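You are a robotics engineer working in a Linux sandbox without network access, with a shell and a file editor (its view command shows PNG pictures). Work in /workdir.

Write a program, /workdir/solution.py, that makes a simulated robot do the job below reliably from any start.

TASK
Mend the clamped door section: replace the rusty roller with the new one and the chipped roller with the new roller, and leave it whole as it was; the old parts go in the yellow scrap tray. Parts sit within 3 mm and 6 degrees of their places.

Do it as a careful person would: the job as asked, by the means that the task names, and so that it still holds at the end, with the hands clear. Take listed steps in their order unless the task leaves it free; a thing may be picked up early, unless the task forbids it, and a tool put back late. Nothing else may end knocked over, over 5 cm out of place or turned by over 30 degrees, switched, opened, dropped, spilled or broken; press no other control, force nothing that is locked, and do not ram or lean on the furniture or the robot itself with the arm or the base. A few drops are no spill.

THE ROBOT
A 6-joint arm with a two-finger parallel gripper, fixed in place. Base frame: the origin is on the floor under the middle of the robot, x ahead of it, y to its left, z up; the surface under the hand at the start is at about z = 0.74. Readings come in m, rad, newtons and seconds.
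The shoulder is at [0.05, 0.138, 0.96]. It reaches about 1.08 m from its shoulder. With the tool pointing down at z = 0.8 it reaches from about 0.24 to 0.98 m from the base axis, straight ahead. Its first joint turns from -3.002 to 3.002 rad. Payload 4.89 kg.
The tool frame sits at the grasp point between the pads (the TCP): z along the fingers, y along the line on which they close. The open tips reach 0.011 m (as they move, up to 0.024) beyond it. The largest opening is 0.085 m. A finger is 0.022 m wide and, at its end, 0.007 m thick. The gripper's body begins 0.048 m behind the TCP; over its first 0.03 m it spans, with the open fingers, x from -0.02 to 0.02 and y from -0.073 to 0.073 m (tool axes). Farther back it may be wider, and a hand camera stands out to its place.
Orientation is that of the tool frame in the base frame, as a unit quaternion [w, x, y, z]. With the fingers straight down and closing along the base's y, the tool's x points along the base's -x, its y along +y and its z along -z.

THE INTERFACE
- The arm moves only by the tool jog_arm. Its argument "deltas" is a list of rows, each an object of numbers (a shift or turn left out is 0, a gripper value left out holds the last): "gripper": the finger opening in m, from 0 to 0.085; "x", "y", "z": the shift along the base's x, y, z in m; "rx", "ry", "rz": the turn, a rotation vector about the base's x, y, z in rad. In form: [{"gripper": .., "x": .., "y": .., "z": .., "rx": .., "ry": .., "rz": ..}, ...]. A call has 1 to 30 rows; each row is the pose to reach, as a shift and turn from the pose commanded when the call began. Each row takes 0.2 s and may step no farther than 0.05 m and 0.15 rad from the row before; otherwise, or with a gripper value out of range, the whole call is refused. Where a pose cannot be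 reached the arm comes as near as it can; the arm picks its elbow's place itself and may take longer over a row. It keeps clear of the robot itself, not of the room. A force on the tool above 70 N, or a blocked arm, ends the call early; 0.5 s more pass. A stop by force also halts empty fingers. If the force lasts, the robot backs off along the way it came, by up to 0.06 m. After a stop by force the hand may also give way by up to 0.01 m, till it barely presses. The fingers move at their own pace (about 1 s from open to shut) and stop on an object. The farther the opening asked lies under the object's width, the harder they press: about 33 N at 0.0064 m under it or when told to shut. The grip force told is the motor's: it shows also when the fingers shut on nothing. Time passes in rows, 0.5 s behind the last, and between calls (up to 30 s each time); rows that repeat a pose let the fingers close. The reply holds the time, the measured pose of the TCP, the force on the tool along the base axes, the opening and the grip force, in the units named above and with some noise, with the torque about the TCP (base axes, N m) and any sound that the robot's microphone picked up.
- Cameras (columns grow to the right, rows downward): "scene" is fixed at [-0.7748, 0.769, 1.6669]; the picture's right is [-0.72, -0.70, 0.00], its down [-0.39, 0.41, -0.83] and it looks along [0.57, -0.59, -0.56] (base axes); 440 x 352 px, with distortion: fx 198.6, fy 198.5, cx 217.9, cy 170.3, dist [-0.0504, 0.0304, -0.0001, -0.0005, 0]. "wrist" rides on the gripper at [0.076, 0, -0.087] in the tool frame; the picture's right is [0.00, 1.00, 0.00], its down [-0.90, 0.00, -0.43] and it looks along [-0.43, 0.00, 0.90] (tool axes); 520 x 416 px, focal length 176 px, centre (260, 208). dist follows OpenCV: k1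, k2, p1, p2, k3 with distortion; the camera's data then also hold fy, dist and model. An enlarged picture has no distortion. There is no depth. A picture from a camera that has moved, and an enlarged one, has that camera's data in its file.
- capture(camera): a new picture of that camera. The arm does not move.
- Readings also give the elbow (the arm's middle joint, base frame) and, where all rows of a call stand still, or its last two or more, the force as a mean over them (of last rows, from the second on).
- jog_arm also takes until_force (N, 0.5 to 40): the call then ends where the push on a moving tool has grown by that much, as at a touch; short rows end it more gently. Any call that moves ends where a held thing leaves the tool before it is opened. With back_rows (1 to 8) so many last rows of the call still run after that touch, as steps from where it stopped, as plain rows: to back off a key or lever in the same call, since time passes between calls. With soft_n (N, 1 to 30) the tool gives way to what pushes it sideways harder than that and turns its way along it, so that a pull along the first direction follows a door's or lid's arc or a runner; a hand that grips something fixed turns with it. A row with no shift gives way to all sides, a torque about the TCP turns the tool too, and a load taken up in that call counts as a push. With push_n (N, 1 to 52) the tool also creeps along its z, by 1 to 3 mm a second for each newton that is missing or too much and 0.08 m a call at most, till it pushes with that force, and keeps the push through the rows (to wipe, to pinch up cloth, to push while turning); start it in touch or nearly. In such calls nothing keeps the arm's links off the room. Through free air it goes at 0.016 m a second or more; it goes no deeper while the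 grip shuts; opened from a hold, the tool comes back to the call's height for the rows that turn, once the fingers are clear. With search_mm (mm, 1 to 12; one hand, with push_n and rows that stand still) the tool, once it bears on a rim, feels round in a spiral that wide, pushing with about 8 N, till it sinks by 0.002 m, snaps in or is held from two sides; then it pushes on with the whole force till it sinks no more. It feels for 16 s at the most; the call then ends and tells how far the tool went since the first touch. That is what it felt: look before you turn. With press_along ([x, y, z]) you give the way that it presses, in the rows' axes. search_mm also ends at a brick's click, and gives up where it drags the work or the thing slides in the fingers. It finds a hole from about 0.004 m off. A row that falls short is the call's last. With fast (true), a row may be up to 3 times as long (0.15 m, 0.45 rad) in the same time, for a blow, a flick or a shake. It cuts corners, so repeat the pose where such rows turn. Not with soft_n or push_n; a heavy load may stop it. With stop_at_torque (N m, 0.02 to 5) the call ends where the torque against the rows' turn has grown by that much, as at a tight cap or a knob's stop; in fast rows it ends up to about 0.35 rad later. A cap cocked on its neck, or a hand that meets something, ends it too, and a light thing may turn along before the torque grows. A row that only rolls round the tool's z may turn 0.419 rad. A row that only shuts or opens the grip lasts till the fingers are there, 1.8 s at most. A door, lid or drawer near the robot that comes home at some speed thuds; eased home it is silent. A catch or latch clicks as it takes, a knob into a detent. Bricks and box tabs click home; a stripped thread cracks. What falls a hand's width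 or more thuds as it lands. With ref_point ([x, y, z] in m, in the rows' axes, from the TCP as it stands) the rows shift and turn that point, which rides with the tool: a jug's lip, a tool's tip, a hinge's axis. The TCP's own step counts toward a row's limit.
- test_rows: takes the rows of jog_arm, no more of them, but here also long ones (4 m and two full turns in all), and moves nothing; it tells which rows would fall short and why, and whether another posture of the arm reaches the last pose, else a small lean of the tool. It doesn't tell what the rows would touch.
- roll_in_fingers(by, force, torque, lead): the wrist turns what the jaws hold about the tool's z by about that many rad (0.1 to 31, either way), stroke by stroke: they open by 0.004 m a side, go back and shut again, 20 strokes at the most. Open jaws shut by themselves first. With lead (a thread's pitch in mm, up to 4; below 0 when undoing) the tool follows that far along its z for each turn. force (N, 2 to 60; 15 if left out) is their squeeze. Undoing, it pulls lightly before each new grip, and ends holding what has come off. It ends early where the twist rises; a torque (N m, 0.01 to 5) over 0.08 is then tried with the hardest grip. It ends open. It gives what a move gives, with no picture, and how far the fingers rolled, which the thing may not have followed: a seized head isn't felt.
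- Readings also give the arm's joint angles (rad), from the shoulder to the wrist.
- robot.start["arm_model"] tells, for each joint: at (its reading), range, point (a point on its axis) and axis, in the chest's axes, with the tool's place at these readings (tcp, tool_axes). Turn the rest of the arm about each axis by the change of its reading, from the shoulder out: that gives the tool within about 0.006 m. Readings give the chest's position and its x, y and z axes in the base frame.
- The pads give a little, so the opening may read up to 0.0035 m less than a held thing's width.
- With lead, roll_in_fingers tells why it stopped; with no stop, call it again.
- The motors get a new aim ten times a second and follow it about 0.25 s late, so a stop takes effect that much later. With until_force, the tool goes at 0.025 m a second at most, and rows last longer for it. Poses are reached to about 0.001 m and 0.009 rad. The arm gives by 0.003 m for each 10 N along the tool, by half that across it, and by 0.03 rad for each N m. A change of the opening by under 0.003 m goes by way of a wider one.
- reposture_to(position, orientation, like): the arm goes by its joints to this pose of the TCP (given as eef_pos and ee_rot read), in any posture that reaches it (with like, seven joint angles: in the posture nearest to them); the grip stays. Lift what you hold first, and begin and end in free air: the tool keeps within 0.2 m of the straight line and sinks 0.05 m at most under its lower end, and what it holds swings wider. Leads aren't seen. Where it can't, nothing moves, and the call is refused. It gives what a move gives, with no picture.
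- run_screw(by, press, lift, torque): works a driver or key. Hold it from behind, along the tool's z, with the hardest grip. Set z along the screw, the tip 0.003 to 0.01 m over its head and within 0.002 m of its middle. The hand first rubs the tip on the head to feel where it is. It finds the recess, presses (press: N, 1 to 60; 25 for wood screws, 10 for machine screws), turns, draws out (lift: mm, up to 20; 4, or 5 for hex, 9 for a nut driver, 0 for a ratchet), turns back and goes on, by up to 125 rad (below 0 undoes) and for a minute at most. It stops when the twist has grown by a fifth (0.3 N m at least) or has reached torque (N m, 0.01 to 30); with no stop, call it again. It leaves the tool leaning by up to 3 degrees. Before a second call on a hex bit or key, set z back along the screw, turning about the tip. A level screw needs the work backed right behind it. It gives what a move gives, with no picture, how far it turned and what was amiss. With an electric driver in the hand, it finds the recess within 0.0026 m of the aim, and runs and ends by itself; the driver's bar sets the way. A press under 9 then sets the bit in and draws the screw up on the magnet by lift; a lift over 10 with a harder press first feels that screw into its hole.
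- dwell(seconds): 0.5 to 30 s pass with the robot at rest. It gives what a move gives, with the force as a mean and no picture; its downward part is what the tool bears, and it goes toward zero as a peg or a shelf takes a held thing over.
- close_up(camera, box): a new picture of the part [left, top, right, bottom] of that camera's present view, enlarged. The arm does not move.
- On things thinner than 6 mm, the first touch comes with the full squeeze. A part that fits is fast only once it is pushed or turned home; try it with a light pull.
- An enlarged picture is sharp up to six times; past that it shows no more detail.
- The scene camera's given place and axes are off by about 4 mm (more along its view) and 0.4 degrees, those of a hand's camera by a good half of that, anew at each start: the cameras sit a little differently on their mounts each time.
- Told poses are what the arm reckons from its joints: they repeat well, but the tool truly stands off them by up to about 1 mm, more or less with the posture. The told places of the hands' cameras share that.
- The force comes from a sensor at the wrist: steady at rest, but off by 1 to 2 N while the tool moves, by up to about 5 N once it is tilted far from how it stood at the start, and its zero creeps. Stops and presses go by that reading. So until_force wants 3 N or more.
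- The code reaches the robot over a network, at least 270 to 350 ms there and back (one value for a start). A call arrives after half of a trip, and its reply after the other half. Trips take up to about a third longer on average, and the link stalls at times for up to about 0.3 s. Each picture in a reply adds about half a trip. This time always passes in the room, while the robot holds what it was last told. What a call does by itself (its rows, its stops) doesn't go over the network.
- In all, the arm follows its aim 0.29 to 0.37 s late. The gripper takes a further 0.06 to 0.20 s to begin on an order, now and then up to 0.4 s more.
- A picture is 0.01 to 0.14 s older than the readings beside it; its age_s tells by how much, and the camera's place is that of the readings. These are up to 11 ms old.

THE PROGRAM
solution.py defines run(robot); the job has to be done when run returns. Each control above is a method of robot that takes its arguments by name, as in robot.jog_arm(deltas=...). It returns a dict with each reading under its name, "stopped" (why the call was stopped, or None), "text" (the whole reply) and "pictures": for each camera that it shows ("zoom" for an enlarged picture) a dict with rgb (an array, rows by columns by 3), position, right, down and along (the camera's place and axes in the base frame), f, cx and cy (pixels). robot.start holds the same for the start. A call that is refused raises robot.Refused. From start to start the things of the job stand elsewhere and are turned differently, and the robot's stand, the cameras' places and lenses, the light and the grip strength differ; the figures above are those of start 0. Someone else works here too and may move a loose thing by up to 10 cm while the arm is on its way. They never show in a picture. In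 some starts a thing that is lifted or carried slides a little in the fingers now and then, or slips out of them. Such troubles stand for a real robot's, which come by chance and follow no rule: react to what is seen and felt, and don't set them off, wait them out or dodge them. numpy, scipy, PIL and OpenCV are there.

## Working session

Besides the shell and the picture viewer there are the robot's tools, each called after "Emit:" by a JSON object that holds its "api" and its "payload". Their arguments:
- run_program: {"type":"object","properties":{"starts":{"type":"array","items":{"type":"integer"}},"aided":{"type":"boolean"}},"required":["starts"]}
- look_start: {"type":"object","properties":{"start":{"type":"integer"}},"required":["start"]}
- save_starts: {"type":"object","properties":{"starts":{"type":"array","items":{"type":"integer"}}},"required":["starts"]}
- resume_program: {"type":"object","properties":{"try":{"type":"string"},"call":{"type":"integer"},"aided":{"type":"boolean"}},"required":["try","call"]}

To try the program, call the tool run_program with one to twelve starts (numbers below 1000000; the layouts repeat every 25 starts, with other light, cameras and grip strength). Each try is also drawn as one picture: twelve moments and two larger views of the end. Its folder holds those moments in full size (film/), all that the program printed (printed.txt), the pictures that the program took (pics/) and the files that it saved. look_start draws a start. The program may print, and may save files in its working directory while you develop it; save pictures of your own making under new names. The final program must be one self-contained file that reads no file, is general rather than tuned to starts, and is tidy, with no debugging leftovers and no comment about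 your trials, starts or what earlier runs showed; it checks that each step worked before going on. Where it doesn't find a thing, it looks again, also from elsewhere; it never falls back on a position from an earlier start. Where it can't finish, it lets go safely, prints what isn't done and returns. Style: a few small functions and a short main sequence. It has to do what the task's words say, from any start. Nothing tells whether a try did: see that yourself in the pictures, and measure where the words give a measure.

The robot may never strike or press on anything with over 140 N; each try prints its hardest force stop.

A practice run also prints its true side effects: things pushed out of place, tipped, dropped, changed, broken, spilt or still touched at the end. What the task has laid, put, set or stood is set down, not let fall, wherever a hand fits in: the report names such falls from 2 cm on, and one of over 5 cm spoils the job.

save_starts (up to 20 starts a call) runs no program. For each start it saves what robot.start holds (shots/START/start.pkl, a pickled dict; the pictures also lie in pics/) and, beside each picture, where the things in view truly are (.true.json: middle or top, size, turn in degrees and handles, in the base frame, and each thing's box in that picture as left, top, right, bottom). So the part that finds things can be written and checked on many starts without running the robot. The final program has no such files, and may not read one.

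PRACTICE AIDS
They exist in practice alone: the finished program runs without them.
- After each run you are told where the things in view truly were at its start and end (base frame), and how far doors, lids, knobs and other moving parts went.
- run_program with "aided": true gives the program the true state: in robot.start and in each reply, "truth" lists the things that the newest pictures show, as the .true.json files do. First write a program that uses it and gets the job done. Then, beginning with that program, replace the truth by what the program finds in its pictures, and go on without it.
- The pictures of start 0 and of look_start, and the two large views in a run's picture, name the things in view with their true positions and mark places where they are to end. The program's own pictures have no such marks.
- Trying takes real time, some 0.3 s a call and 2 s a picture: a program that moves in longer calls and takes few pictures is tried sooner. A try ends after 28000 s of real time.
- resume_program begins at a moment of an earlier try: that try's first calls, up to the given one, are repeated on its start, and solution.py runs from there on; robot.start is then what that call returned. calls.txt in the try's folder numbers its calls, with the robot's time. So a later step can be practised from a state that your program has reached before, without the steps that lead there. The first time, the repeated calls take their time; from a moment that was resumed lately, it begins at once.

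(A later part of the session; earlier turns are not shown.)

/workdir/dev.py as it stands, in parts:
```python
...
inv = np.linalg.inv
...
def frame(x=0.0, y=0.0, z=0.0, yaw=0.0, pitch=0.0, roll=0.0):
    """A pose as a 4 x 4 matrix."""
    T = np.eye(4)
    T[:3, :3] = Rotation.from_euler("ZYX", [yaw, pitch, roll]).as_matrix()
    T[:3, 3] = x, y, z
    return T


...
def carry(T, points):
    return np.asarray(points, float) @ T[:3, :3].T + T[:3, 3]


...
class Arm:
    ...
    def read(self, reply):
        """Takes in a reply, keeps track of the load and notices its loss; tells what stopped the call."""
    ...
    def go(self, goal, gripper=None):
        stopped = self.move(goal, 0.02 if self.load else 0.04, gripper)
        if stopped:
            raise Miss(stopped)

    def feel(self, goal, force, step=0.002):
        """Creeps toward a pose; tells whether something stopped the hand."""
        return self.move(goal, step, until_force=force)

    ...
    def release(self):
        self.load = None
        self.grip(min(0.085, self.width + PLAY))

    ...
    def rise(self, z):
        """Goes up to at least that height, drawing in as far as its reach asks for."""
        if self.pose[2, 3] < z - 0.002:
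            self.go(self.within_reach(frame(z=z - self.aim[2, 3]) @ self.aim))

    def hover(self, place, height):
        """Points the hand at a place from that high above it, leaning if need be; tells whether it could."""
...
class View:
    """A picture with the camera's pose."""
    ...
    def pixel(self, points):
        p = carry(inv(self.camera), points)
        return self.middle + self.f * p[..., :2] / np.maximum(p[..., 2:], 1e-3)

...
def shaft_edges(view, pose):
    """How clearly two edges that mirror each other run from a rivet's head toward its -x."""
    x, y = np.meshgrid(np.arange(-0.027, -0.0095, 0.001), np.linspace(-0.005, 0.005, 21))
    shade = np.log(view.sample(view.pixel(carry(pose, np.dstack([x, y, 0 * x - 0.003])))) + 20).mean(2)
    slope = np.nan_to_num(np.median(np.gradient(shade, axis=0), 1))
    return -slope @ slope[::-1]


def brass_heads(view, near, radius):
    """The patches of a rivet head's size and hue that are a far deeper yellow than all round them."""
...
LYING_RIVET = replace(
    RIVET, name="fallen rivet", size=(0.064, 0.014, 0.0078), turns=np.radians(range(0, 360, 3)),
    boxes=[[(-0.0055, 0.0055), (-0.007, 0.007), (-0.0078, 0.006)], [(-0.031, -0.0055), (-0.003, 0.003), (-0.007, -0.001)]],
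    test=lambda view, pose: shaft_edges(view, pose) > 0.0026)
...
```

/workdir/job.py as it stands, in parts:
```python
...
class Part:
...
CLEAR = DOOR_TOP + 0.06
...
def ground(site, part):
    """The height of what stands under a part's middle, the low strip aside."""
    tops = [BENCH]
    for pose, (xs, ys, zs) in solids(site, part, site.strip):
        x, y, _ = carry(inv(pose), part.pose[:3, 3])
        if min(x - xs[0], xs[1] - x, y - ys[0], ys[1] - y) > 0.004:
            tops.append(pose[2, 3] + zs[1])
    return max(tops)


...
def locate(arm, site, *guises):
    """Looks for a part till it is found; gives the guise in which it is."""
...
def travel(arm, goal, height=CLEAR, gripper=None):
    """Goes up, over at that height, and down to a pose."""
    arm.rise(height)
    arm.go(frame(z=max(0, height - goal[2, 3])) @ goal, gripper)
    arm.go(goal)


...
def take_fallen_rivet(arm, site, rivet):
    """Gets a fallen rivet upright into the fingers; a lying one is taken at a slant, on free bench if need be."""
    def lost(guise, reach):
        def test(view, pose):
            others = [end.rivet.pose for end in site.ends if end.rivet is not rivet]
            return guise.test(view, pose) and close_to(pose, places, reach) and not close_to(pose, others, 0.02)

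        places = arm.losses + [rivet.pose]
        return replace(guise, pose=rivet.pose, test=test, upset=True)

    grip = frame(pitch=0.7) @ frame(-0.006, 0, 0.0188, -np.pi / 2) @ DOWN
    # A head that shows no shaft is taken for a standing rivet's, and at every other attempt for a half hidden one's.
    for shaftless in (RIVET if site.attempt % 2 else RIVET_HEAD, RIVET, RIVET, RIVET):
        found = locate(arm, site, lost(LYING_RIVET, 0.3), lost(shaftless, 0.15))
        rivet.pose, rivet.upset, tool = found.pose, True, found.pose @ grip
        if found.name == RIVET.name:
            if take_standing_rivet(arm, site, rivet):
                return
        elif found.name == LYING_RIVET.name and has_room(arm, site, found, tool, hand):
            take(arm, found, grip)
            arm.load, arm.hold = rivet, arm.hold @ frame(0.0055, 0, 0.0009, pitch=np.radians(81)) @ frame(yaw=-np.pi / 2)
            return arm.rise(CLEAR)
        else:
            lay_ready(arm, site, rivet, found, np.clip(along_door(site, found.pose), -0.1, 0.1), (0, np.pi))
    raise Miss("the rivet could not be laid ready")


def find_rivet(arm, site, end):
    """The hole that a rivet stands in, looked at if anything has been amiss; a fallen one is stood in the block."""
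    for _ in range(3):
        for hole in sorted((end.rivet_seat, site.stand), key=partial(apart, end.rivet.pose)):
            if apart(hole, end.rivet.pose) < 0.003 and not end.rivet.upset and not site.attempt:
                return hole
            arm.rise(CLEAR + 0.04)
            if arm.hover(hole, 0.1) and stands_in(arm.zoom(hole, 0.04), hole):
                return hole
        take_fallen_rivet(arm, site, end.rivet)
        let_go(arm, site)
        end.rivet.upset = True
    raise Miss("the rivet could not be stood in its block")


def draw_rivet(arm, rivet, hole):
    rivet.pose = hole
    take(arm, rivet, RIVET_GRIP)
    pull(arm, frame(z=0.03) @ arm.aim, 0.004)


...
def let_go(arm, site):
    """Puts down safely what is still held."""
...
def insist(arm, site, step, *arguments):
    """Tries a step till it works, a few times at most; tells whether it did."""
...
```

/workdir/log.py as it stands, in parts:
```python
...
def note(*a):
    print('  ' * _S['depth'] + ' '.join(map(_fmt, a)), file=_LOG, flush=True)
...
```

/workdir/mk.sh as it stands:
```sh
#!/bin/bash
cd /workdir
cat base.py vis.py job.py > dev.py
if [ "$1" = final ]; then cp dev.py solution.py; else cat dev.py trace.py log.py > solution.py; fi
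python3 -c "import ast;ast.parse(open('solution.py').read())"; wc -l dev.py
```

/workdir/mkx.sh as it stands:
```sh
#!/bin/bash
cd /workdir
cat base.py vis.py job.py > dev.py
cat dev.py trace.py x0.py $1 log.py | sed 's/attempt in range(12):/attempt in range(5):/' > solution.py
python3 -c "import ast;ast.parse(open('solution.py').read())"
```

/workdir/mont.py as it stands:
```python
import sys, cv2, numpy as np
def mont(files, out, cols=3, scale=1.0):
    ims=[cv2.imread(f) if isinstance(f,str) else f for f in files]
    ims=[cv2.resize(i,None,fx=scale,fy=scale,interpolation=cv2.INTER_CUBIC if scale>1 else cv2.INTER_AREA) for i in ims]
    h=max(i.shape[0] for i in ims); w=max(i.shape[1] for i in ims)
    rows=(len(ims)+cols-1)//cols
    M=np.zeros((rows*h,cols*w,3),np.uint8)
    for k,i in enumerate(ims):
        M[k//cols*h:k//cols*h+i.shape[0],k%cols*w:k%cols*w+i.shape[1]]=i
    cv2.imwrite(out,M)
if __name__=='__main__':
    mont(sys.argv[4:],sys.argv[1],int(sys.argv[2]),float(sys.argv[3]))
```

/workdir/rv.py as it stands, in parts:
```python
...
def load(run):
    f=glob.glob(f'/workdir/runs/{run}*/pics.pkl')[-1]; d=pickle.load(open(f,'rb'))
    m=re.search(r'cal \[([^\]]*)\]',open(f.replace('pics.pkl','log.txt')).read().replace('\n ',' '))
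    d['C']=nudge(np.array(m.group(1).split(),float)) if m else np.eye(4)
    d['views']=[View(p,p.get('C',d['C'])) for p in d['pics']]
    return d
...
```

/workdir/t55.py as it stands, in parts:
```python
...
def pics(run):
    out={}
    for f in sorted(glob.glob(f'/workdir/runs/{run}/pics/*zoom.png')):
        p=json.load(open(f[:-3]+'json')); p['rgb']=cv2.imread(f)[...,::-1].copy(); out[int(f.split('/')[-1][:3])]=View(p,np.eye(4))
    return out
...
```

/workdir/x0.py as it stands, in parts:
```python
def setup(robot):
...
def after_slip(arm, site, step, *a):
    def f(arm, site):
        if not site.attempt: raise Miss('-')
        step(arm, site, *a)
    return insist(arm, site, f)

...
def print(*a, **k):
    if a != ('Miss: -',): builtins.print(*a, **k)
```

```bash
cd /workdir && f=runs/069_start119/log.txt; a=$(grep -n "== case 2" $f | cut -d: -f1); sed -n "${a},\$p" $f | grep -v "best_fit" | grep -v "jog [0-9]* (" | cut -c1-190 | head -90
```

```text
== case 2
> take rusty roller(-0.1650 -0.0105 0.7870 y0.0) rel[ 0.     -0.0235  0.0045]lean0
  #253 t545 jog 21 until_force=6 (-0.1653 -0.0339 0.7920 y-0.0) lean0 F(0.1 -0.2 0.5) w0.0662  
#255 t549 jog 6 until_force=35 (-0.1648 -0.0419 0.7922 y-0.0) lean0 F(0.4 1.1 0.2) w0.0522  
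#259 pic46
> refit_rivet
  > let_go
  > find_rivet
  < find_rivet (-0.3032 -0.0599 0.7810 y-0.1)
  > draw_rivet rivet(-0.3032 -0.0600 0.7810 y-0.0) (-0.3032 -0.0599 0.7810 y-0.1)
    > take rivet(-0.3032 -0.0599 0.7810 y-0.1) rel[0.     0.     0.0155]lean0
      #262 t564 jog 21 until_force=6 (-0.3034 -0.0596 0.7963 y-0.0) lean0 F(-0.1 0.0 0.4) w0.0285  
    #264 t568 jog 9 until_force=35 (-0.3029 -0.0597 0.8262 y-0.5) lean0 F(-0.1 -0.1 -0.2) w0.0137  
  > push_rivet (-0.1650 0.0000 0.8030 y0.0) 20
    #269 pic47 push ri(-0.1650 0.0004 0.8180 y-169.0)t1 rusty r(-0.1643 -0.0187 0.7780 y-0.0)t3
    HELD push rivet [ 0.      0.0003 -0.0001] tilt 1 want 0
    #270 t581 jog 22 until_force=20 (-0.1647 0.0017 0.8393 y0.1) lean0 F(0.1 0.6 1.0) w0.0137 stopped in row 14: the force on the tool changed 
    #271 t599 jog 3 push_n=20 search_mm=5 press_along=[0.0, 0.0, -1.0] (-0.1634 0.0068 0.8345 y-2.1) lean0 F(0.9 2.8 6.5) w0.0137  EXTRA {'the tool went since the first touch': [0.0049, 0.00
  ! push_rivet Miss('the rivet did not go into its hole')
! refit_rivet Miss('the rivet did not go into its hole')
> refit_rivet
  > let_go
    > push_rivet (-0.3032 -0.0599 0.7810 y-0.1) 5
      #278 pic48 push ri(-0.3029 -0.0639 0.7980 y-169.0)t14
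      HELD push rivet [ 0.0001 -0.0026  0.005 ] tilt 14 want 0
      #279 t613 jog 22 until_force=5 (-0.3032 -0.0608 0.8177 y-0.5) lean0 F(0.5 0.8 -0.2) w0.0137 stopped in row 7: the force on the tool changed  
      #280 t628 jog 3 push_n=8 search_mm=5 press_along=[0.0, 0.0, -1.0] (-0.3055 -0.0539 0.8021 y1.1) lean1 F(0.1 0.3 -0.3) w0.0137 stopped in row 3: it sank and bears again, or is EXTRA {'t
  > find_rivet
    #284 pic49
    #287 pic50
    > take_fallen_rivet rivet(-0.3056 -0.0545 0.7867 y1.1)
      > locate fallen rivet(-0.3056 -0.0545 0.7867 y1.1) rivet(-0.3056 -0.0545 0.7867 y1.1)
        #289 pic51
      < locate fallen rivet(-0.3075 -0.0418 0.7478 y93.0)
      > has_room fallen rivet(-0.3075 -0.0418 0.7478 y93.0) (-0.3079 -0.0343 0.7660 y-87.0)
      < has_room False
      > lay_ready rivet(-0.3075 -0.0418 0.7478 y93.0) fallen rivet(-0.3075 -0.0418 0.7478 y93.0) -0.1000 [0 3.1416]
      ! lay_ready Miss('there is no room for the fingers at the rivet')
    ! take_fallen_rivet Miss('there is no room for the fingers at the rivet')
  ! find_rivet Miss('there is no room for the fingers at the rivet')
! refit_rivet Miss('there is no room for the fingers at the rivet')
> refit_rivet
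  > let_go
  > find_rivet
    #292 pic52
    #295 pic53
    > take_fallen_rivet rivet(-0.3075 -0.0418 0.7478 y93.0)
      > locate fallen rivet(-0.3075 -0.0418 0.7478 y93.0) rivet's head(-0.3075 -0.0418 0.7478 y93.0)
        #297 pic54
        #299 pic55
      < locate fallen rivet(-0.3073 -0.0490 0.7778 y90.0)
      > has_room fallen rivet(-0.3073 -0.0490 0.7778 y90.0) (-0.3073 -0.0415 0.7960 y-90.0)
      < has_room False
      > lay_ready rivet(-0.3073 -0.0490 0.7778 y90.0) fallen rivet(-0.3073 -0.0490 0.7778 y90.0) -0.1000 [0 3.1416]
        > free_place fallen rivet(-0.3073 -0.0490 0.7778 y90.0) rel[-0.0016  0.      0.018 ]lean0 [-0.1000 -0.1300] [0 3.1416]
          #301 pic56
        < free_place (-0.2400 -0.1900 0.7478 y0.0)
        > take fallen rivet(-0.3073 -0.0490 0.7778 y90.0) rel[-0.0016  0.      0.018 ]lean0 False 0.0350
          #305 t671 jog 22 until_force=6 (-0.3075 -0.0503 0.7957 y0.1) lean0 F(0.5 0.1 -0.2) w0.0352  
        #307 t674 jog 3 until_force=35 (-0.3076 -0.0501 0.7984 y0.1) lean0 F(0.6 -0.1 -0.1) w0.0137  
        #308 t677 jog 7 until_force=35 (-0.3075 -0.0506 0.8190 y0.1) lean0 F(0.8 0.1 -0.7) w0.0137  
        > set_down (-0.2400 -0.1900 0.7478 y0.0)
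          #314 pic57 push ri(-0.2534 -0.1898 0.7700 y92.0)t81
          HELD push rivet [-0.0135 -0.      0.0013] tilt 81 want 0
          #315 t693 jog 22 until_force=3 (-0.2418 -0.1900 0.7656 y-90.1) lean0 F(0.4 0.9 0.3) w0.0137 stopped in row 19: the force on the tool changed 
      > locate fallen rivet(-0.2406 -0.1900 0.7477 y-0.1) rivet(-0.2406 -0.1900 0.7477 y-0.1)
        #321 pic58
      < locate fallen rivet(-0.2431 -0.1895 0.7478 y3.0)
      > has_room fallen rivet(-0.2431 -0.1895 0.7478 y3.0) (-0.2355 -0.1891 0.7660 y-177.0)
      < has_room True
      > take fallen rivet(-0.2431 -0.1895 0.7478 y3.0) rel[0.0075 0.     0.0182]lean40
        #324 t715 jog 22 until_force=6 (-0.2359 -0.1888 0.7661 y-86.7) lean40 F(0.4 0.5 -0.5) w0.0274  
    > let_go
      > push_rivet (-0.3032 -0.0599 0.7810 y-0.1) 5
        #331 pic59 push ri(-0.3036 -0.0589 0.7980 y-170.0)t0
        HELD push rivet [-0.0003  0.0012  0.0014] tilt 0 want 0
        #332 t735 jog 22 until_force=5 (-0.3029 -0.0766 0.7954 y-0.3) lean41 F(3.1 -1.6 0.8) w0.0137 stopped in row 16: the force on the tool changed 
    #336 pic60
  < find_rivet (-0.3032 -0.0599 0.7810 y-0.1)
  > shove (-0.1650 -0.0665 0.7950 y-90.0) (-0.1650 -0.0465 0.7950 y-90.0) 6 0.0020
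    #339 t749 jog 17 until_force=4 (-0.1653 -0.0663 0.7949 y-0.0) lean0 F(0.3 0.1 0.6) w0.0155  
    #340 t752 jog 11 until_force=6 (-0.1649 -0.0504 0.7955 y-0.0) lean1 F(0.3 -0.8 -0.1) w0.0155 stopped in row 11: the force on the tool changed 
  > draw_rivet rivet(-0.3028 -0.0599 0.7909 y-0.3) (-0.3032 -0.0599 0.7810 y-0.1)
    > take rivet(-0.3032 -0.0599 0.7810 y-0.1) rel[0.     0.     0.0155]lean0
      #345 t764 jog 21 until_force=6 (-0.3025 -0.0594 0.7960 y-0.0) lean0 F(-0.1 0.5 -0.2) w0.0278  
    #347 t768 jog 9 until_force=35 (-0.3028 -0.0599 0.8260 y-0.0) lean0 F(0.7 0.7 -0.2) w0.0137  
  > push_rivet (-0.1650 0.0000 0.8030 y0.0) 20
    #352 pic61 push ri(-0.1657 0.0011 0.8190 y-169.0)t0 rusty r(-0.1650 -0.0095 0.7770 y-0.0)t0
    HELD push rivet [-0.0005  0.0012  0.0001] tilt 0 want 0
    #353 t783 jog 22 until_force=20 (-0.1642 -0.0005 0.8181 y-0.0) lean0 F(1.6 -7.6 17.3) w0.0137  heard: snap 
```

```bash
cd /workdir && cat > t74.py <<'EOF'
from dev import *
import pickle
from mont import mont
P=pickle.load(open('runs/069_start251/pics.pkl','rb')); D=P['D']; pics=P['pics']
ims=[]
for k in list(range(31,44))+[99,100,103,104]:
    p=pics[k]; v=View(p,p['C']); near=D@frame(-0.3024,-0.0599,0.7778)
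    if np.linalg.norm(p['T'][:2,3]-near[:2,3])>0.06: continue
    out=[]
    for z in (0.7478,0.7778):
        near=D@frame(-0.3024,-0.0599,z)
        for h in brass_heads(v,near,0.03):
            s,t=max((shaft_edges(v,h@frame(yaw=t)),t) for t in LYING_RIVET.turns)
            out.append((z,np.round(carry(inv(D),h[:3,3])[:2],3).tolist(),round(float(s),4),round(np.degrees(t))))
    print(k,np.round(carry(inv(D),p['T'][:3,3]),3),round(p['f']),out)
    c=np.round(v.pixel(near[:3,3])).astype(int); im=v.rgb.astype(np.uint8)[...,::-1][c[1]-50:c[1]+50,c[0]-50:c[0]+50][::-1,::-1]
    im=cv2.resize(im,(300,300),interpolation=cv2.INTER_CUBIC); cv2.putText(im,str(k),(3,15),0,0.5,(255,0,0),1); ims.append(im)
mont(ims,'v/m.png',5,1)
EOF
python3 t74.py
```

```text
31 [-0.302 -0.061  1.04 ] 390 [(0.7478, [-0.302, -0.052], 0.1896, 90), (0.7478, [-0.302, -0.053], 0.2154, 90), (0.7478, [-0.302, -0.052], 0.2111, 90), (0.7778, [-0.302, -0.059], 0.2236, 90), (0.7778, [-0.302, -0.059], 0.1845, 90), (0.7778, [-0.302, -0.059], 0.2265, 90)]
32 [-0.303 -0.052  1.04 ] 362 [(0.7478, [-0.302, -0.053], 0.1524, 90), (0.7478, [-0.302, -0.053], 0.129, 90), (0.7478, [-0.302, -0.053], 0.1222, 90), (0.7778, [-0.302, -0.059], 0.1528, 90), (0.7778, [-0.302, -0.06], 0.1697, 90), (0.7778, [-0.302, -0.06], 0.1398, 90)]
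33 [-0.302 -0.06   1.04 ] 386 [(0.7478, [-0.302, -0.052], 0.2124, 90), (0.7478, [-0.302, -0.053], 0.221, 90), (0.7478, [-0.302, -0.052], 0.2241, 90), (0.7778, [-0.302, -0.059], 0.216, 90), (0.7778, [-0.302, -0.059], 0.2033, 90), (0.7778, [-0.302, -0.059], 0.2194, 90)]
34 [-0.302 -0.054  1.04 ] 360 [(0.7478, [-0.302, -0.053], 0.2002, 90), (0.7478, [-0.302, -0.053], 0.2028, 90), (0.7478, [-0.303, -0.053], 0.142, 93), (0.7778, [-0.302, -0.059], 0.2107, 90), (0.7778, [-0.302, -0.059], 0.2093, 90), (0.7778, [-0.302, -0.059], 0.2102, 90)]
35 [-0.303 -0.059  1.04 ] 388 [(0.7478, [-0.302, -0.052], 0.1811, 90), (0.7478, [-0.302, -0.053], 0.2215, 90), (0.7478, [-0.302, -0.052], 0.2101, 90), (0.7778, [-0.302, -0.059], 0.2293, 90), (0.7778, [-0.302, -0.059], 0.2146, 90), (0.7778, [-0.302, -0.059], 0.2343, 90)]
36 [-0.302 -0.053  1.04 ] 362 [(0.7478, [-0.303, -0.053], 0.2009, 90), (0.7478, [-0.302, -0.053], 0.2034, 90), (0.7478, [-0.303, -0.053], 0.2022, 90), (0.7778, [-0.302, -0.059], 0.2128, 90), (0.7778, [-0.303, -0.06], 0.1929, 90), (0.7778, [-0.302, -0.059], 0.207, 90)]
38 [-0.292 -0.061  1.04 ] 342 [(0.7478, [-0.303, -0.052], 0.2294, 90), (0.7478, [-0.303, -0.052], 0.1865, 90), (0.7478, [-0.303, -0.052], 0.114, 90), (0.7778, [-0.302, -0.059], 0.2277, 90), (0.7778, [-0.302, -0.059], 0.2256, 90), (0.7778, [-0.303, -0.059], 0.1485, 90)]
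39 [-0.302 -0.064  1.04 ] 362 [(0.7478, [-0.302, -0.052], 0.2268, 90), (0.7478, [-0.302, -0.052], 0.2794, 90), (0.7478, [-0.303, -0.052], 0.1674, 90), (0.7778, [-0.302, -0.059], 0.2732, 90), (0.7778, [-0.302, -0.059], 0.27, 90), (0.7778, [-0.303, -0.059], 0.2278, 90)]
41 [-0.291 -0.061  1.04 ] 339 [(0.7478, [-0.303, -0.052], 0.2171, 90), (0.7478, [-0.303, -0.052], 0.1975, 90), (0.7478, [-0.303, -0.052], 0.2199, 90), (0.7778, [-0.302, -0.059], 0.2058, 90), (0.7778, [-0.302, -0.059], 0.2259, 90), (0.7778, [-0.302, -0.059], 0.2014, 90)]
42 [-0.302 -0.065  1.04 ] 359 [(0.7478, [-0.302, -0.052], 0.2182, 90), (0.7478, [-0.303, -0.052], 0.1464, 90), (0.7778, [-0.302, -0.059], 0.2337, 90), (0.7778, [-0.302, -0.059], 0.2388, 90), (0.7778, [-0.302, -0.059], 0.2144, 90)]
43 [-0.325 -0.06   1.04 ] 363 [(0.7478, [-0.3, -0.052], 0.1894, 90), (0.7478, [-0.3, -0.052], 0.1881, 90), (0.7478, [-0.301, -0.052], 0.0909, 90), (0.7778, [-0.302, -0.059], 0.1845, 90), (0.7778, [-0.303, -0.059], 0.1709, 90), (0.7778, [-0.302, -0.059], 0.1851, 90)]
99 [-0.28  -0.063  1.04 ] 315 [(0.7478, [-0.304, -0.052], 0.2029, 90), (0.7478, [-0.304, -0.052], 0.2124, 90), (0.7778, [-0.302, -0.059], 0.2008, 90), (0.7778, [-0.302, -0.059], 0.2098, 90), (0.7778, [-0.302, -0.059], 0.2233, 90)]
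100 [-0.299 -0.071  1.04 ] 336 [(0.7478, [-0.302, -0.051], 0.1895, 90), (0.7478, [-0.302, -0.051], 0.1854, 90), (0.7478, [-0.303, -0.051], 0.1619, 90), (0.7778, [-0.302, -0.059], 0.2011, 90), (0.7778, [-0.302, -0.059], 0.2029, 90), (0.7778, [-0.302, -0.059], 0.2043, 90)]
103 [-0.302 -0.067  1.04 ] 392 [(0.7478, [-0.302, -0.052], 0.1825, 90), (0.7478, [-0.302, -0.052], 0.2, 90), (0.7778, [-0.302, -0.06], 0.1977, 90), (0.7778, [-0.302, -0.059], 0.1995, 90), (0.7778, [-0.302, -0.06], 0.1969, 90)]
104 [-0.302 -0.053  1.04 ] 363 [(0.7478, [-0.302, -0.053], 0.197, 90), (0.7478, [-0.302, -0.053], 0.2244, 90), (0.7478, [-0.302, -0.053], 0.2234, 90), (0.7778, [-0.302, -0.059], 0.2285, 90), (0.7778, [-0.302, -0.059], 0.1435, 90), (0.7778, [-0.302, -0.059], 0.2292, 90)]
```

View /workdir/v/m.png

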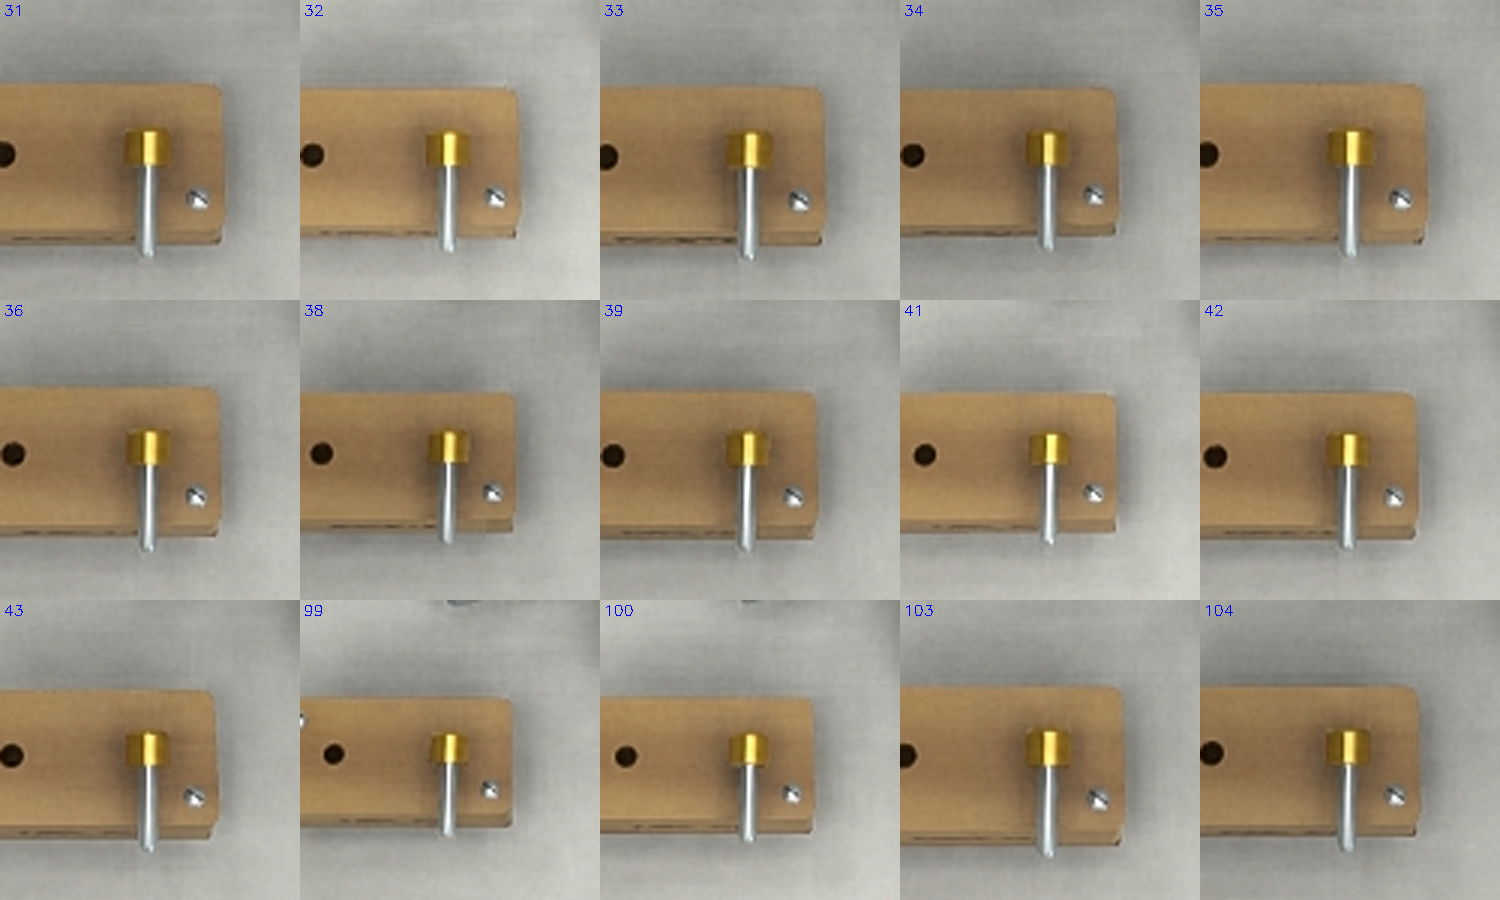

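```bash
cd /workdir && python3 - <<'EOF'
s=open('job.py').read()
def sub(a,b):
    global s
    assert s.count(a)==1,a
    s=s.replace(a,b)
sub('''        found = locate(arm, site, lost(LYING_RIVET, 0.3), lost(shaftless, 0.15))
        rivet.pose, rivet.upset, tool = found.pose, True, found.pose @ grip
''','''        rivet.upset = True
        found = locate(arm, site, lost(LYING_RIVET, 0.3), lost(shaftless, 0.15))
        rivet.pose, tool = found.pose, found.pose @ grip
''')
sub('''        if min(x - xs[0], xs[1] - x, y - ys[0], ys[1] - y) > 0.004:
''','''        # A part may lie a little way under the door, but not under the block.
        if min(x - xs[0], xs[1] - x, y - ys[0], ys[1] - y) > (-0.003 if pose is site.block.pose else 0.004):
''')
open('job.py','w').write(s)
EOF
cat > e18.py <<'EOF'

def run(robot):
    arm, site = setup(robot); D = site.door
    rng = np.random.default_rng(int(abs(D[0, 3] * 1e6))); U = rng.uniform
    insist(arm, site, park_strip)
    end = site.ends[0]
    insist(arm, site, park_rivet, end)
    for k in range(4):
        site.attempt = 0
        note('== case', k); n = _S['n']
        try:
            draw_rivet(arm, end.rivet, site.stand)
            s = (1, -1, 1, 1)[k]
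            P = lambda y, z, x=0: site.stand @ frame(x, y, z) @ inv(arm.hold)
            travel(arm, P(-0.032 * s, 0.012)); arm.feel(P(-0.012 * s, 0.012), 15); arm.feel(P(0, 0.006), 15)
            if k < 2: let_go(arm, site)
            else:
                arm.go(P(0, 0.02)); y, x = U(0.008, 0.019), U(-0.03, 0.005)
                arm.go(P(y, 0.02, x)); arm.feel(P(y, -0.003, x), 4); arm.release()
        except Miss as m: print('staging', m); arm.release()
        arm.rise(CLEAR + 0.04); arm.hover(site.stand, 0.1); r = arm.robot.capture(camera='wrist')
        print(k, [(np.round(1000 * carry(inv(site.stand), t['centre'])).tolist(), t['tilt']) for t in r['truth'] if t['name'] == 'push rivet' and t['centre'][2] < 0.783], end=' ')
        ok = after_slip(arm, site, park_rivet, end)
        print(ok, 'calls', _S['n'] - n)
        if not ok: return
EOF
./mkx.sh e18.py
```

```text
(no output)
```

Emit:
{"api": "run_program", "payload": {"starts": [251,242,118], "aided": true}}

```text
start 251: the program ran to its end; ended at 700 s after 347 calls; force stops 0; side effects: none; picture: runs/070_start251/film.png
truly, at the start (base frame, m): new roller middle [0.464, 0.772, 0.749], turned 149.0 degrees; new roller middle [0.564, 0.753, 0.749], turned -135.0 degrees; cover strip middle [0.64, 0.541, 0.799], turned -45.0 degrees; rusty roller middle [0.516, 0.65, 0.777], turned -45.0 degrees; chipped roller middle [0.749, 0.417, 0.777], turned -45.0 degrees; yellow scrap tray top [0.944, 0.396, 0.744], turned -50.0 degrees; rusty roller wheel middle [0.506, 0.641, 0.777], turned to 0.0 degrees (shut 0.0, open 360.0); chipped roller wheel middle [0.74, 0.407, 0.777], turned to 0.0 degrees (shut 0.0, open 360.0)
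truly, at the end (base frame, m): new roller middle [0.464, 0.772, 0.749], turned 149.0 degrees; new roller middle [0.564, 0.753, 0.749], turned -135.0 degrees; push rivet middle [0.383, 0.714, 0.763], turned 77.0 degrees; cover strip middle [0.476, 0.378, 0.747], turned -45.0 degrees; rusty roller middle [0.516, 0.65, 0.777], turned -45.0 degrees; rusty roller wheel middle [0.506, 0.641, 0.777], turned to 0.0 degrees (shut 0.0, open 360.0); end block middle [0.326, 0.885, 0.752], turned -42.0 degrees; spacer ring middle [0.278, 0.921, 0.744], turned -45.0 degrees; axle cap middle [0.343, 0.951, 0.747], turned -45.0 degrees; side plate middle [0.192, 0.906, 0.751], turned -45.0 degrees; plate rest middle [0.192, 0.906, 0.745], turned -45.0 degrees; knurled nut middle [0.308, 0.998, 0.746], turned -45.0 degrees; grooved wheel middle [0.239, 0.974, 0.746], turned -45.0 degrees; grease tub middle [0.516, 0.997, 0.775], turned -33.0 degrees; sweeper brush middle [0.254, 1.047, 0.751], turned -49.0 degrees; flanged bush middle [0.186, 1.013, 0.747], turned -45.0 degrees
truly, parts that move: rusty roller wheel turns from 0 (shut) to 360 (open) degrees: 0 at the start, 0 to 0 on the way, 0 at the end; chipped roller wheel turns from 0 (shut) to 360 (open) degrees: 0 at the start, 0 to 0 on the way, 0 at the end; new roller wheel turns from 0 (shut) to 360 (open) degrees: 0 at the start, 0 to 0 on the way, 0 at the end; new roller wheel turns from 0 (shut) to 360 (open) degrees: 0 at the start, 0 to 0 on the way, 0 at the end; new roller wheel turns from 0 (shut) to 360 (open) degrees: 0 at the start, 0 to 0 on the way, 0 at the end
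0 [([1.0, -11.0, -6.0], 80)] True calls 70
1 [([1.0, 12.0, -6.0], 81)] True calls 69
2 [([-17.0, -2.0, -5.0], 81)] Miss: the fallen rivet slipped out of the fingers
True calls 94
3 [([-9.0, 3.0, -5.0], 81)] True calls 68

start 242: the program ran to its end; ended at 704 s after 338 calls; force stops 0; side effects: none; picture: runs/070_start242/film.png
truly, at the start (base frame, m): new roller middle [0.425, 0.759, 0.749], turned 87.0 degrees; new roller middle [0.306, 0.842, 0.749], turned 162.0 degrees; cover strip middle [0.534, 0.506, 0.799], turned -45.0 degrees; rusty roller middle [0.41, 0.615, 0.777], turned -45.0 degrees; yellow scrap tray top [0.804, 0.285, 0.744], turned -45.0 degrees
truly, at the end (base frame, m): new roller middle [0.425, 0.759, 0.749], turned 87.0 degrees; new roller middle [0.306, 0.842, 0.749], turned 162.0 degrees; push rivet middle [0.278, 0.678, 0.763], turned 143.0 degrees; cover strip middle [0.372, 0.343, 0.747], turned -45.0 degrees; rusty roller middle [0.41, 0.615, 0.777], turned -45.0 degrees; yellow scrap tray top [0.804, 0.285, 0.744], turned -45.0 degrees; rusty roller wheel middle [0.4, 0.605, 0.777], turned to 0.0 degrees (shut 0.0, open 360.0); end block middle [0.22, 0.849, 0.752], turned -42.0 degrees; spacer ring middle [0.172, 0.886, 0.744], turned -45.0 degrees; axle cap middle [0.237, 0.916, 0.747], turned -45.0 degrees; side plate middle [0.086, 0.87, 0.751], turned -45.0 degrees; plate rest middle [0.086, 0.87, 0.745], turned -45.0 degrees; knurled nut middle [0.202, 0.963, 0.746], turned -45.0 degrees; grooved wheel middle [0.133, 0.939, 0.746], turned -45.0 degrees; grease tub middle [0.41, 0.962, 0.775], turned -33.0 degrees; sweeper brush middle [0.148, 1.011, 0.751], turned -49.0 degrees
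truly, parts that move: rusty roller wheel turns from 0 (shut) to 360 (open) degrees: 0 at the start, 0 to 0 on the way, 0 at the end; chipped roller wheel turns from 0 (shut) to 360 (open) degrees: 0 at the start, 0 to 0 on the way, 0 at the end; new roller wheel turns from 0 (shut) to 360 (open) degrees: 0 at the start, 0 to 0 on the way, 0 at the end; new roller wheel turns from 0 (shut) to 360 (open) degrees: 0 at the start, 0 to 0 on the way, 0 at the end; new roller wheel turns from 0 (shut) to 360 (open) degrees: 0 at the start, 0 to 0 on the way, 0 at the end
0 [([1.0, -12.0, -6.0], 80)] True calls 70
1 [([1.0, 13.0, -6.0], 77)] True calls 70
2 [([-10.0, 7.0, -5.0], 81)] Miss: the fallen rivet is not in the fingers
True calls 85
3 [([-24.0, 4.0, -5.0], 81)] True calls 68

start 118: the program ran to its end; ended at 714 s after 359 calls; force stops 0; side effects: none; picture: runs/070_start118/film.png
truly, at the start (base frame, m): new roller middle [0.446, 0.776, 0.749], turned -88.0 degrees; new roller middle [0.58, 0.737, 0.749], turned -38.0 degrees; cover strip middle [0.64, 0.541, 0.799], turned -45.0 degrees; rusty roller middle [0.516, 0.65, 0.777], turned -45.0 degrees; chipped roller middle [0.749, 0.417, 0.777], turned -45.0 degrees; yellow scrap tray top [0.943, 0.298, 0.744], turned -22.0 degrees
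truly, at the end (base frame, m): new roller middle [0.446, 0.776, 0.749], turned -88.0 degrees; new roller middle [0.58, 0.737, 0.749], turned -38.0 degrees; push rivet middle [0.383, 0.713, 0.763], turned -57.0 degrees; cover strip middle [0.477, 0.379, 0.747], turned -45.0 degrees; rusty roller middle [0.516, 0.65, 0.777], turned -45.0 degrees; new roller wheel middle [0.432, 0.776, 0.749], turned to 0.0 degrees (shut 0.0, open 360.0); rusty roller wheel middle [0.506, 0.641, 0.777], turned to 0.0 degrees (shut 0.0, open 360.0); end block middle [0.325, 0.885, 0.752], turned -42.0 degrees; new roller wheel middle [0.572, 0.727, 0.749], turned to 0.0 degrees (shut 0.0, open 360.0); spacer ring middle [0.278, 0.921, 0.744], turned -45.0 degrees; axle cap middle [0.343, 0.951, 0.747], turned -45.0 degrees; side plate middle [0.191, 0.906, 0.751], turned -45.0 degrees; plate rest middle [0.191, 0.906, 0.745], turned -45.0 degrees; knurled nut middle [0.308, 0.999, 0.746], turned -45.0 degrees; grooved wheel middle [0.239, 0.974, 0.746], turned -45.0 degrees; grease tub middle [0.516, 0.997, 0.775], turned -33.0 degrees
truly, parts that move: rusty roller wheel turns from 0 (shut) to 360 (open) degrees: 0 at the start, 0 to 0 on the way, 0 at the end; chipped roller wheel turns from 0 (shut) to 360 (open) degrees: 0 at the start, 0 to 0 on the way, 0 at the end; new roller wheel turns from 0 (shut) to 360 (open) degrees: 0 at the start, 0 to 0 on the way, 0 at the end; new roller wheel turns from 0 (shut) to 360 (open) degrees: 0 at the start, 0 to 0 on the way, 0 at the end; new roller wheel turns from 0 (shut) to 360 (open) degrees: 0 at the start, 0 to 0 on the way, 0 at the end
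0 [([-0.0, -11.0, -6.0], 81)] True calls 70
1 [([-0.0, 15.0, -6.0], 77)] True calls 69
2 [([-21.0, 8.0, -5.0], 81)] Miss: the fingers met something on their way to the fallen rivet
Miss: the fallen rivet is not in the fingers
True calls 103
3 [([-19.0, 5.0, -5.0], 81)] True calls 68
```

```bash
cd /workdir && cp job.py job14.py && ./mk.sh final && cp solution.py final071.py && awk '{ if (length($0) > 125) print FILENAME": "FNR": "length($0) }' solution.py; python3 -m pyflakes solution.py 2>/dev/null; grep -n "open(\|truth\|pickle" solution.py; diff final063.py solution.py
```

```text
1312 dev.py
427a428,433
> def stands_in(view, hole):
>     """Whether a rivet's head is over a hole, with no pale shaft lying beside it."""
>     blue = view.beside_hand(carry(hole, ring(0, 0, 0.0105, count=48)[:, 0]))[:, 2]
>     return yellow(view.tint(hole, 0, 0, 0.004), 1.9) and np.percentile(blue, 96) < 1.5 * np.median(blue)
> 
> 
589c595,596
<         if min(x - xs[0], xs[1] - x, y - ys[0], ys[1] - y) > 0.004:
---
>         # A part may lie a little way under the door, but not under the block.
>         if min(x - xs[0], xs[1] - x, y - ys[0], ys[1] - y) > (-0.003 if pose is site.block.pose else 0.004):
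901a909,915
> def shove(arm, start, end, force, step):
>     """Comes down with the fingers nearly shut and pushes what is in their way."""
>     travel(arm, frame(z=0.03) @ start, gripper=0.016)
>     if not arm.feel(start, 4):
>         arm.feel(end, force, step)
> 
> 
1040,1042c1054
<     travel(arm, frame(z=0.03) @ start, gripper=0.016)
<     if not arm.feel(start, 4):
<         arm.feel(end, 10, 0.005)
---
>     shove(arm, start, end, 10, 0.005)
1094a1107
>         rivet.upset = True
1096c1109
<         rivet.pose, rivet.upset, tool = found.pose, True, found.pose @ grip
---
>         rivet.pose, tool = found.pose, found.pose @ grip
1110,1119c1123,1134
<     """The hole that a rivet is in; one that has fallen is stood in the block."""
<     for hole in sorted((end.rivet_seat, site.stand), key=lambda hole: apart(hole, end.rivet.pose)):
<         if apart(hole, end.rivet.pose) < 0.003 and not end.rivet.upset:
<             return hole
<         arm.rise(CLEAR + 0.04)
<         if arm.hover(hole, 0.1) and yellow(arm.zoom(hole, 0.04).tint(hole, 0, 0, 0.004), 1.9):
<             return hole
<     take_fallen_rivet(arm, site, end.rivet)
<     let_go(arm, site)
<     return site.stand
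---
>     """The hole that a rivet stands in, looked at if anything has been amiss; a fallen one is stood in the block."""
>     for _ in range(3):
>         for hole in sorted((end.rivet_seat, site.stand), key=partial(apart, end.rivet.pose)):
>             if apart(hole, end.rivet.pose) < 0.003 and not end.rivet.upset and not site.attempt:
>                 return hole
>             arm.rise(CLEAR + 0.04)
>             if arm.hover(hole, 0.1) and stands_in(arm.zoom(hole, 0.04), hole):
>                 return hole
>         take_fallen_rivet(arm, site, end.rivet)
>         let_go(arm, site)
>         end.rivet.upset = True
>     raise Miss("the rivet could not be stood in its block")
1221c1236
<     if not arm.push_in(seat, seat[:3, 1], 6, 0.003):
---
>     if not arm.push_in(seat, seat[:3, 1], 6, 0.0015):
1229c1244,1250
<     draw_rivet(arm, end.rivet, find_rivet(arm, site, end))
---
>     hole = find_rivet(arm, site, end)
>     # A roller that sits short keeps its rivet out, so after a miss it is pressed home by its wheel.
>     if site.attempt:
>         before, behind = (end.pocket @ frame(0, y, 0.008) @ DOWN for y in (-0.056, -0.036))
>         shove(arm, before, behind, 6, 0.002)
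>         arm.go(before)
>     draw_rivet(arm, end.rivet, hole)
1263c1284
<     for site.attempt in range(10):
---
>     for site.attempt in range(12):
```

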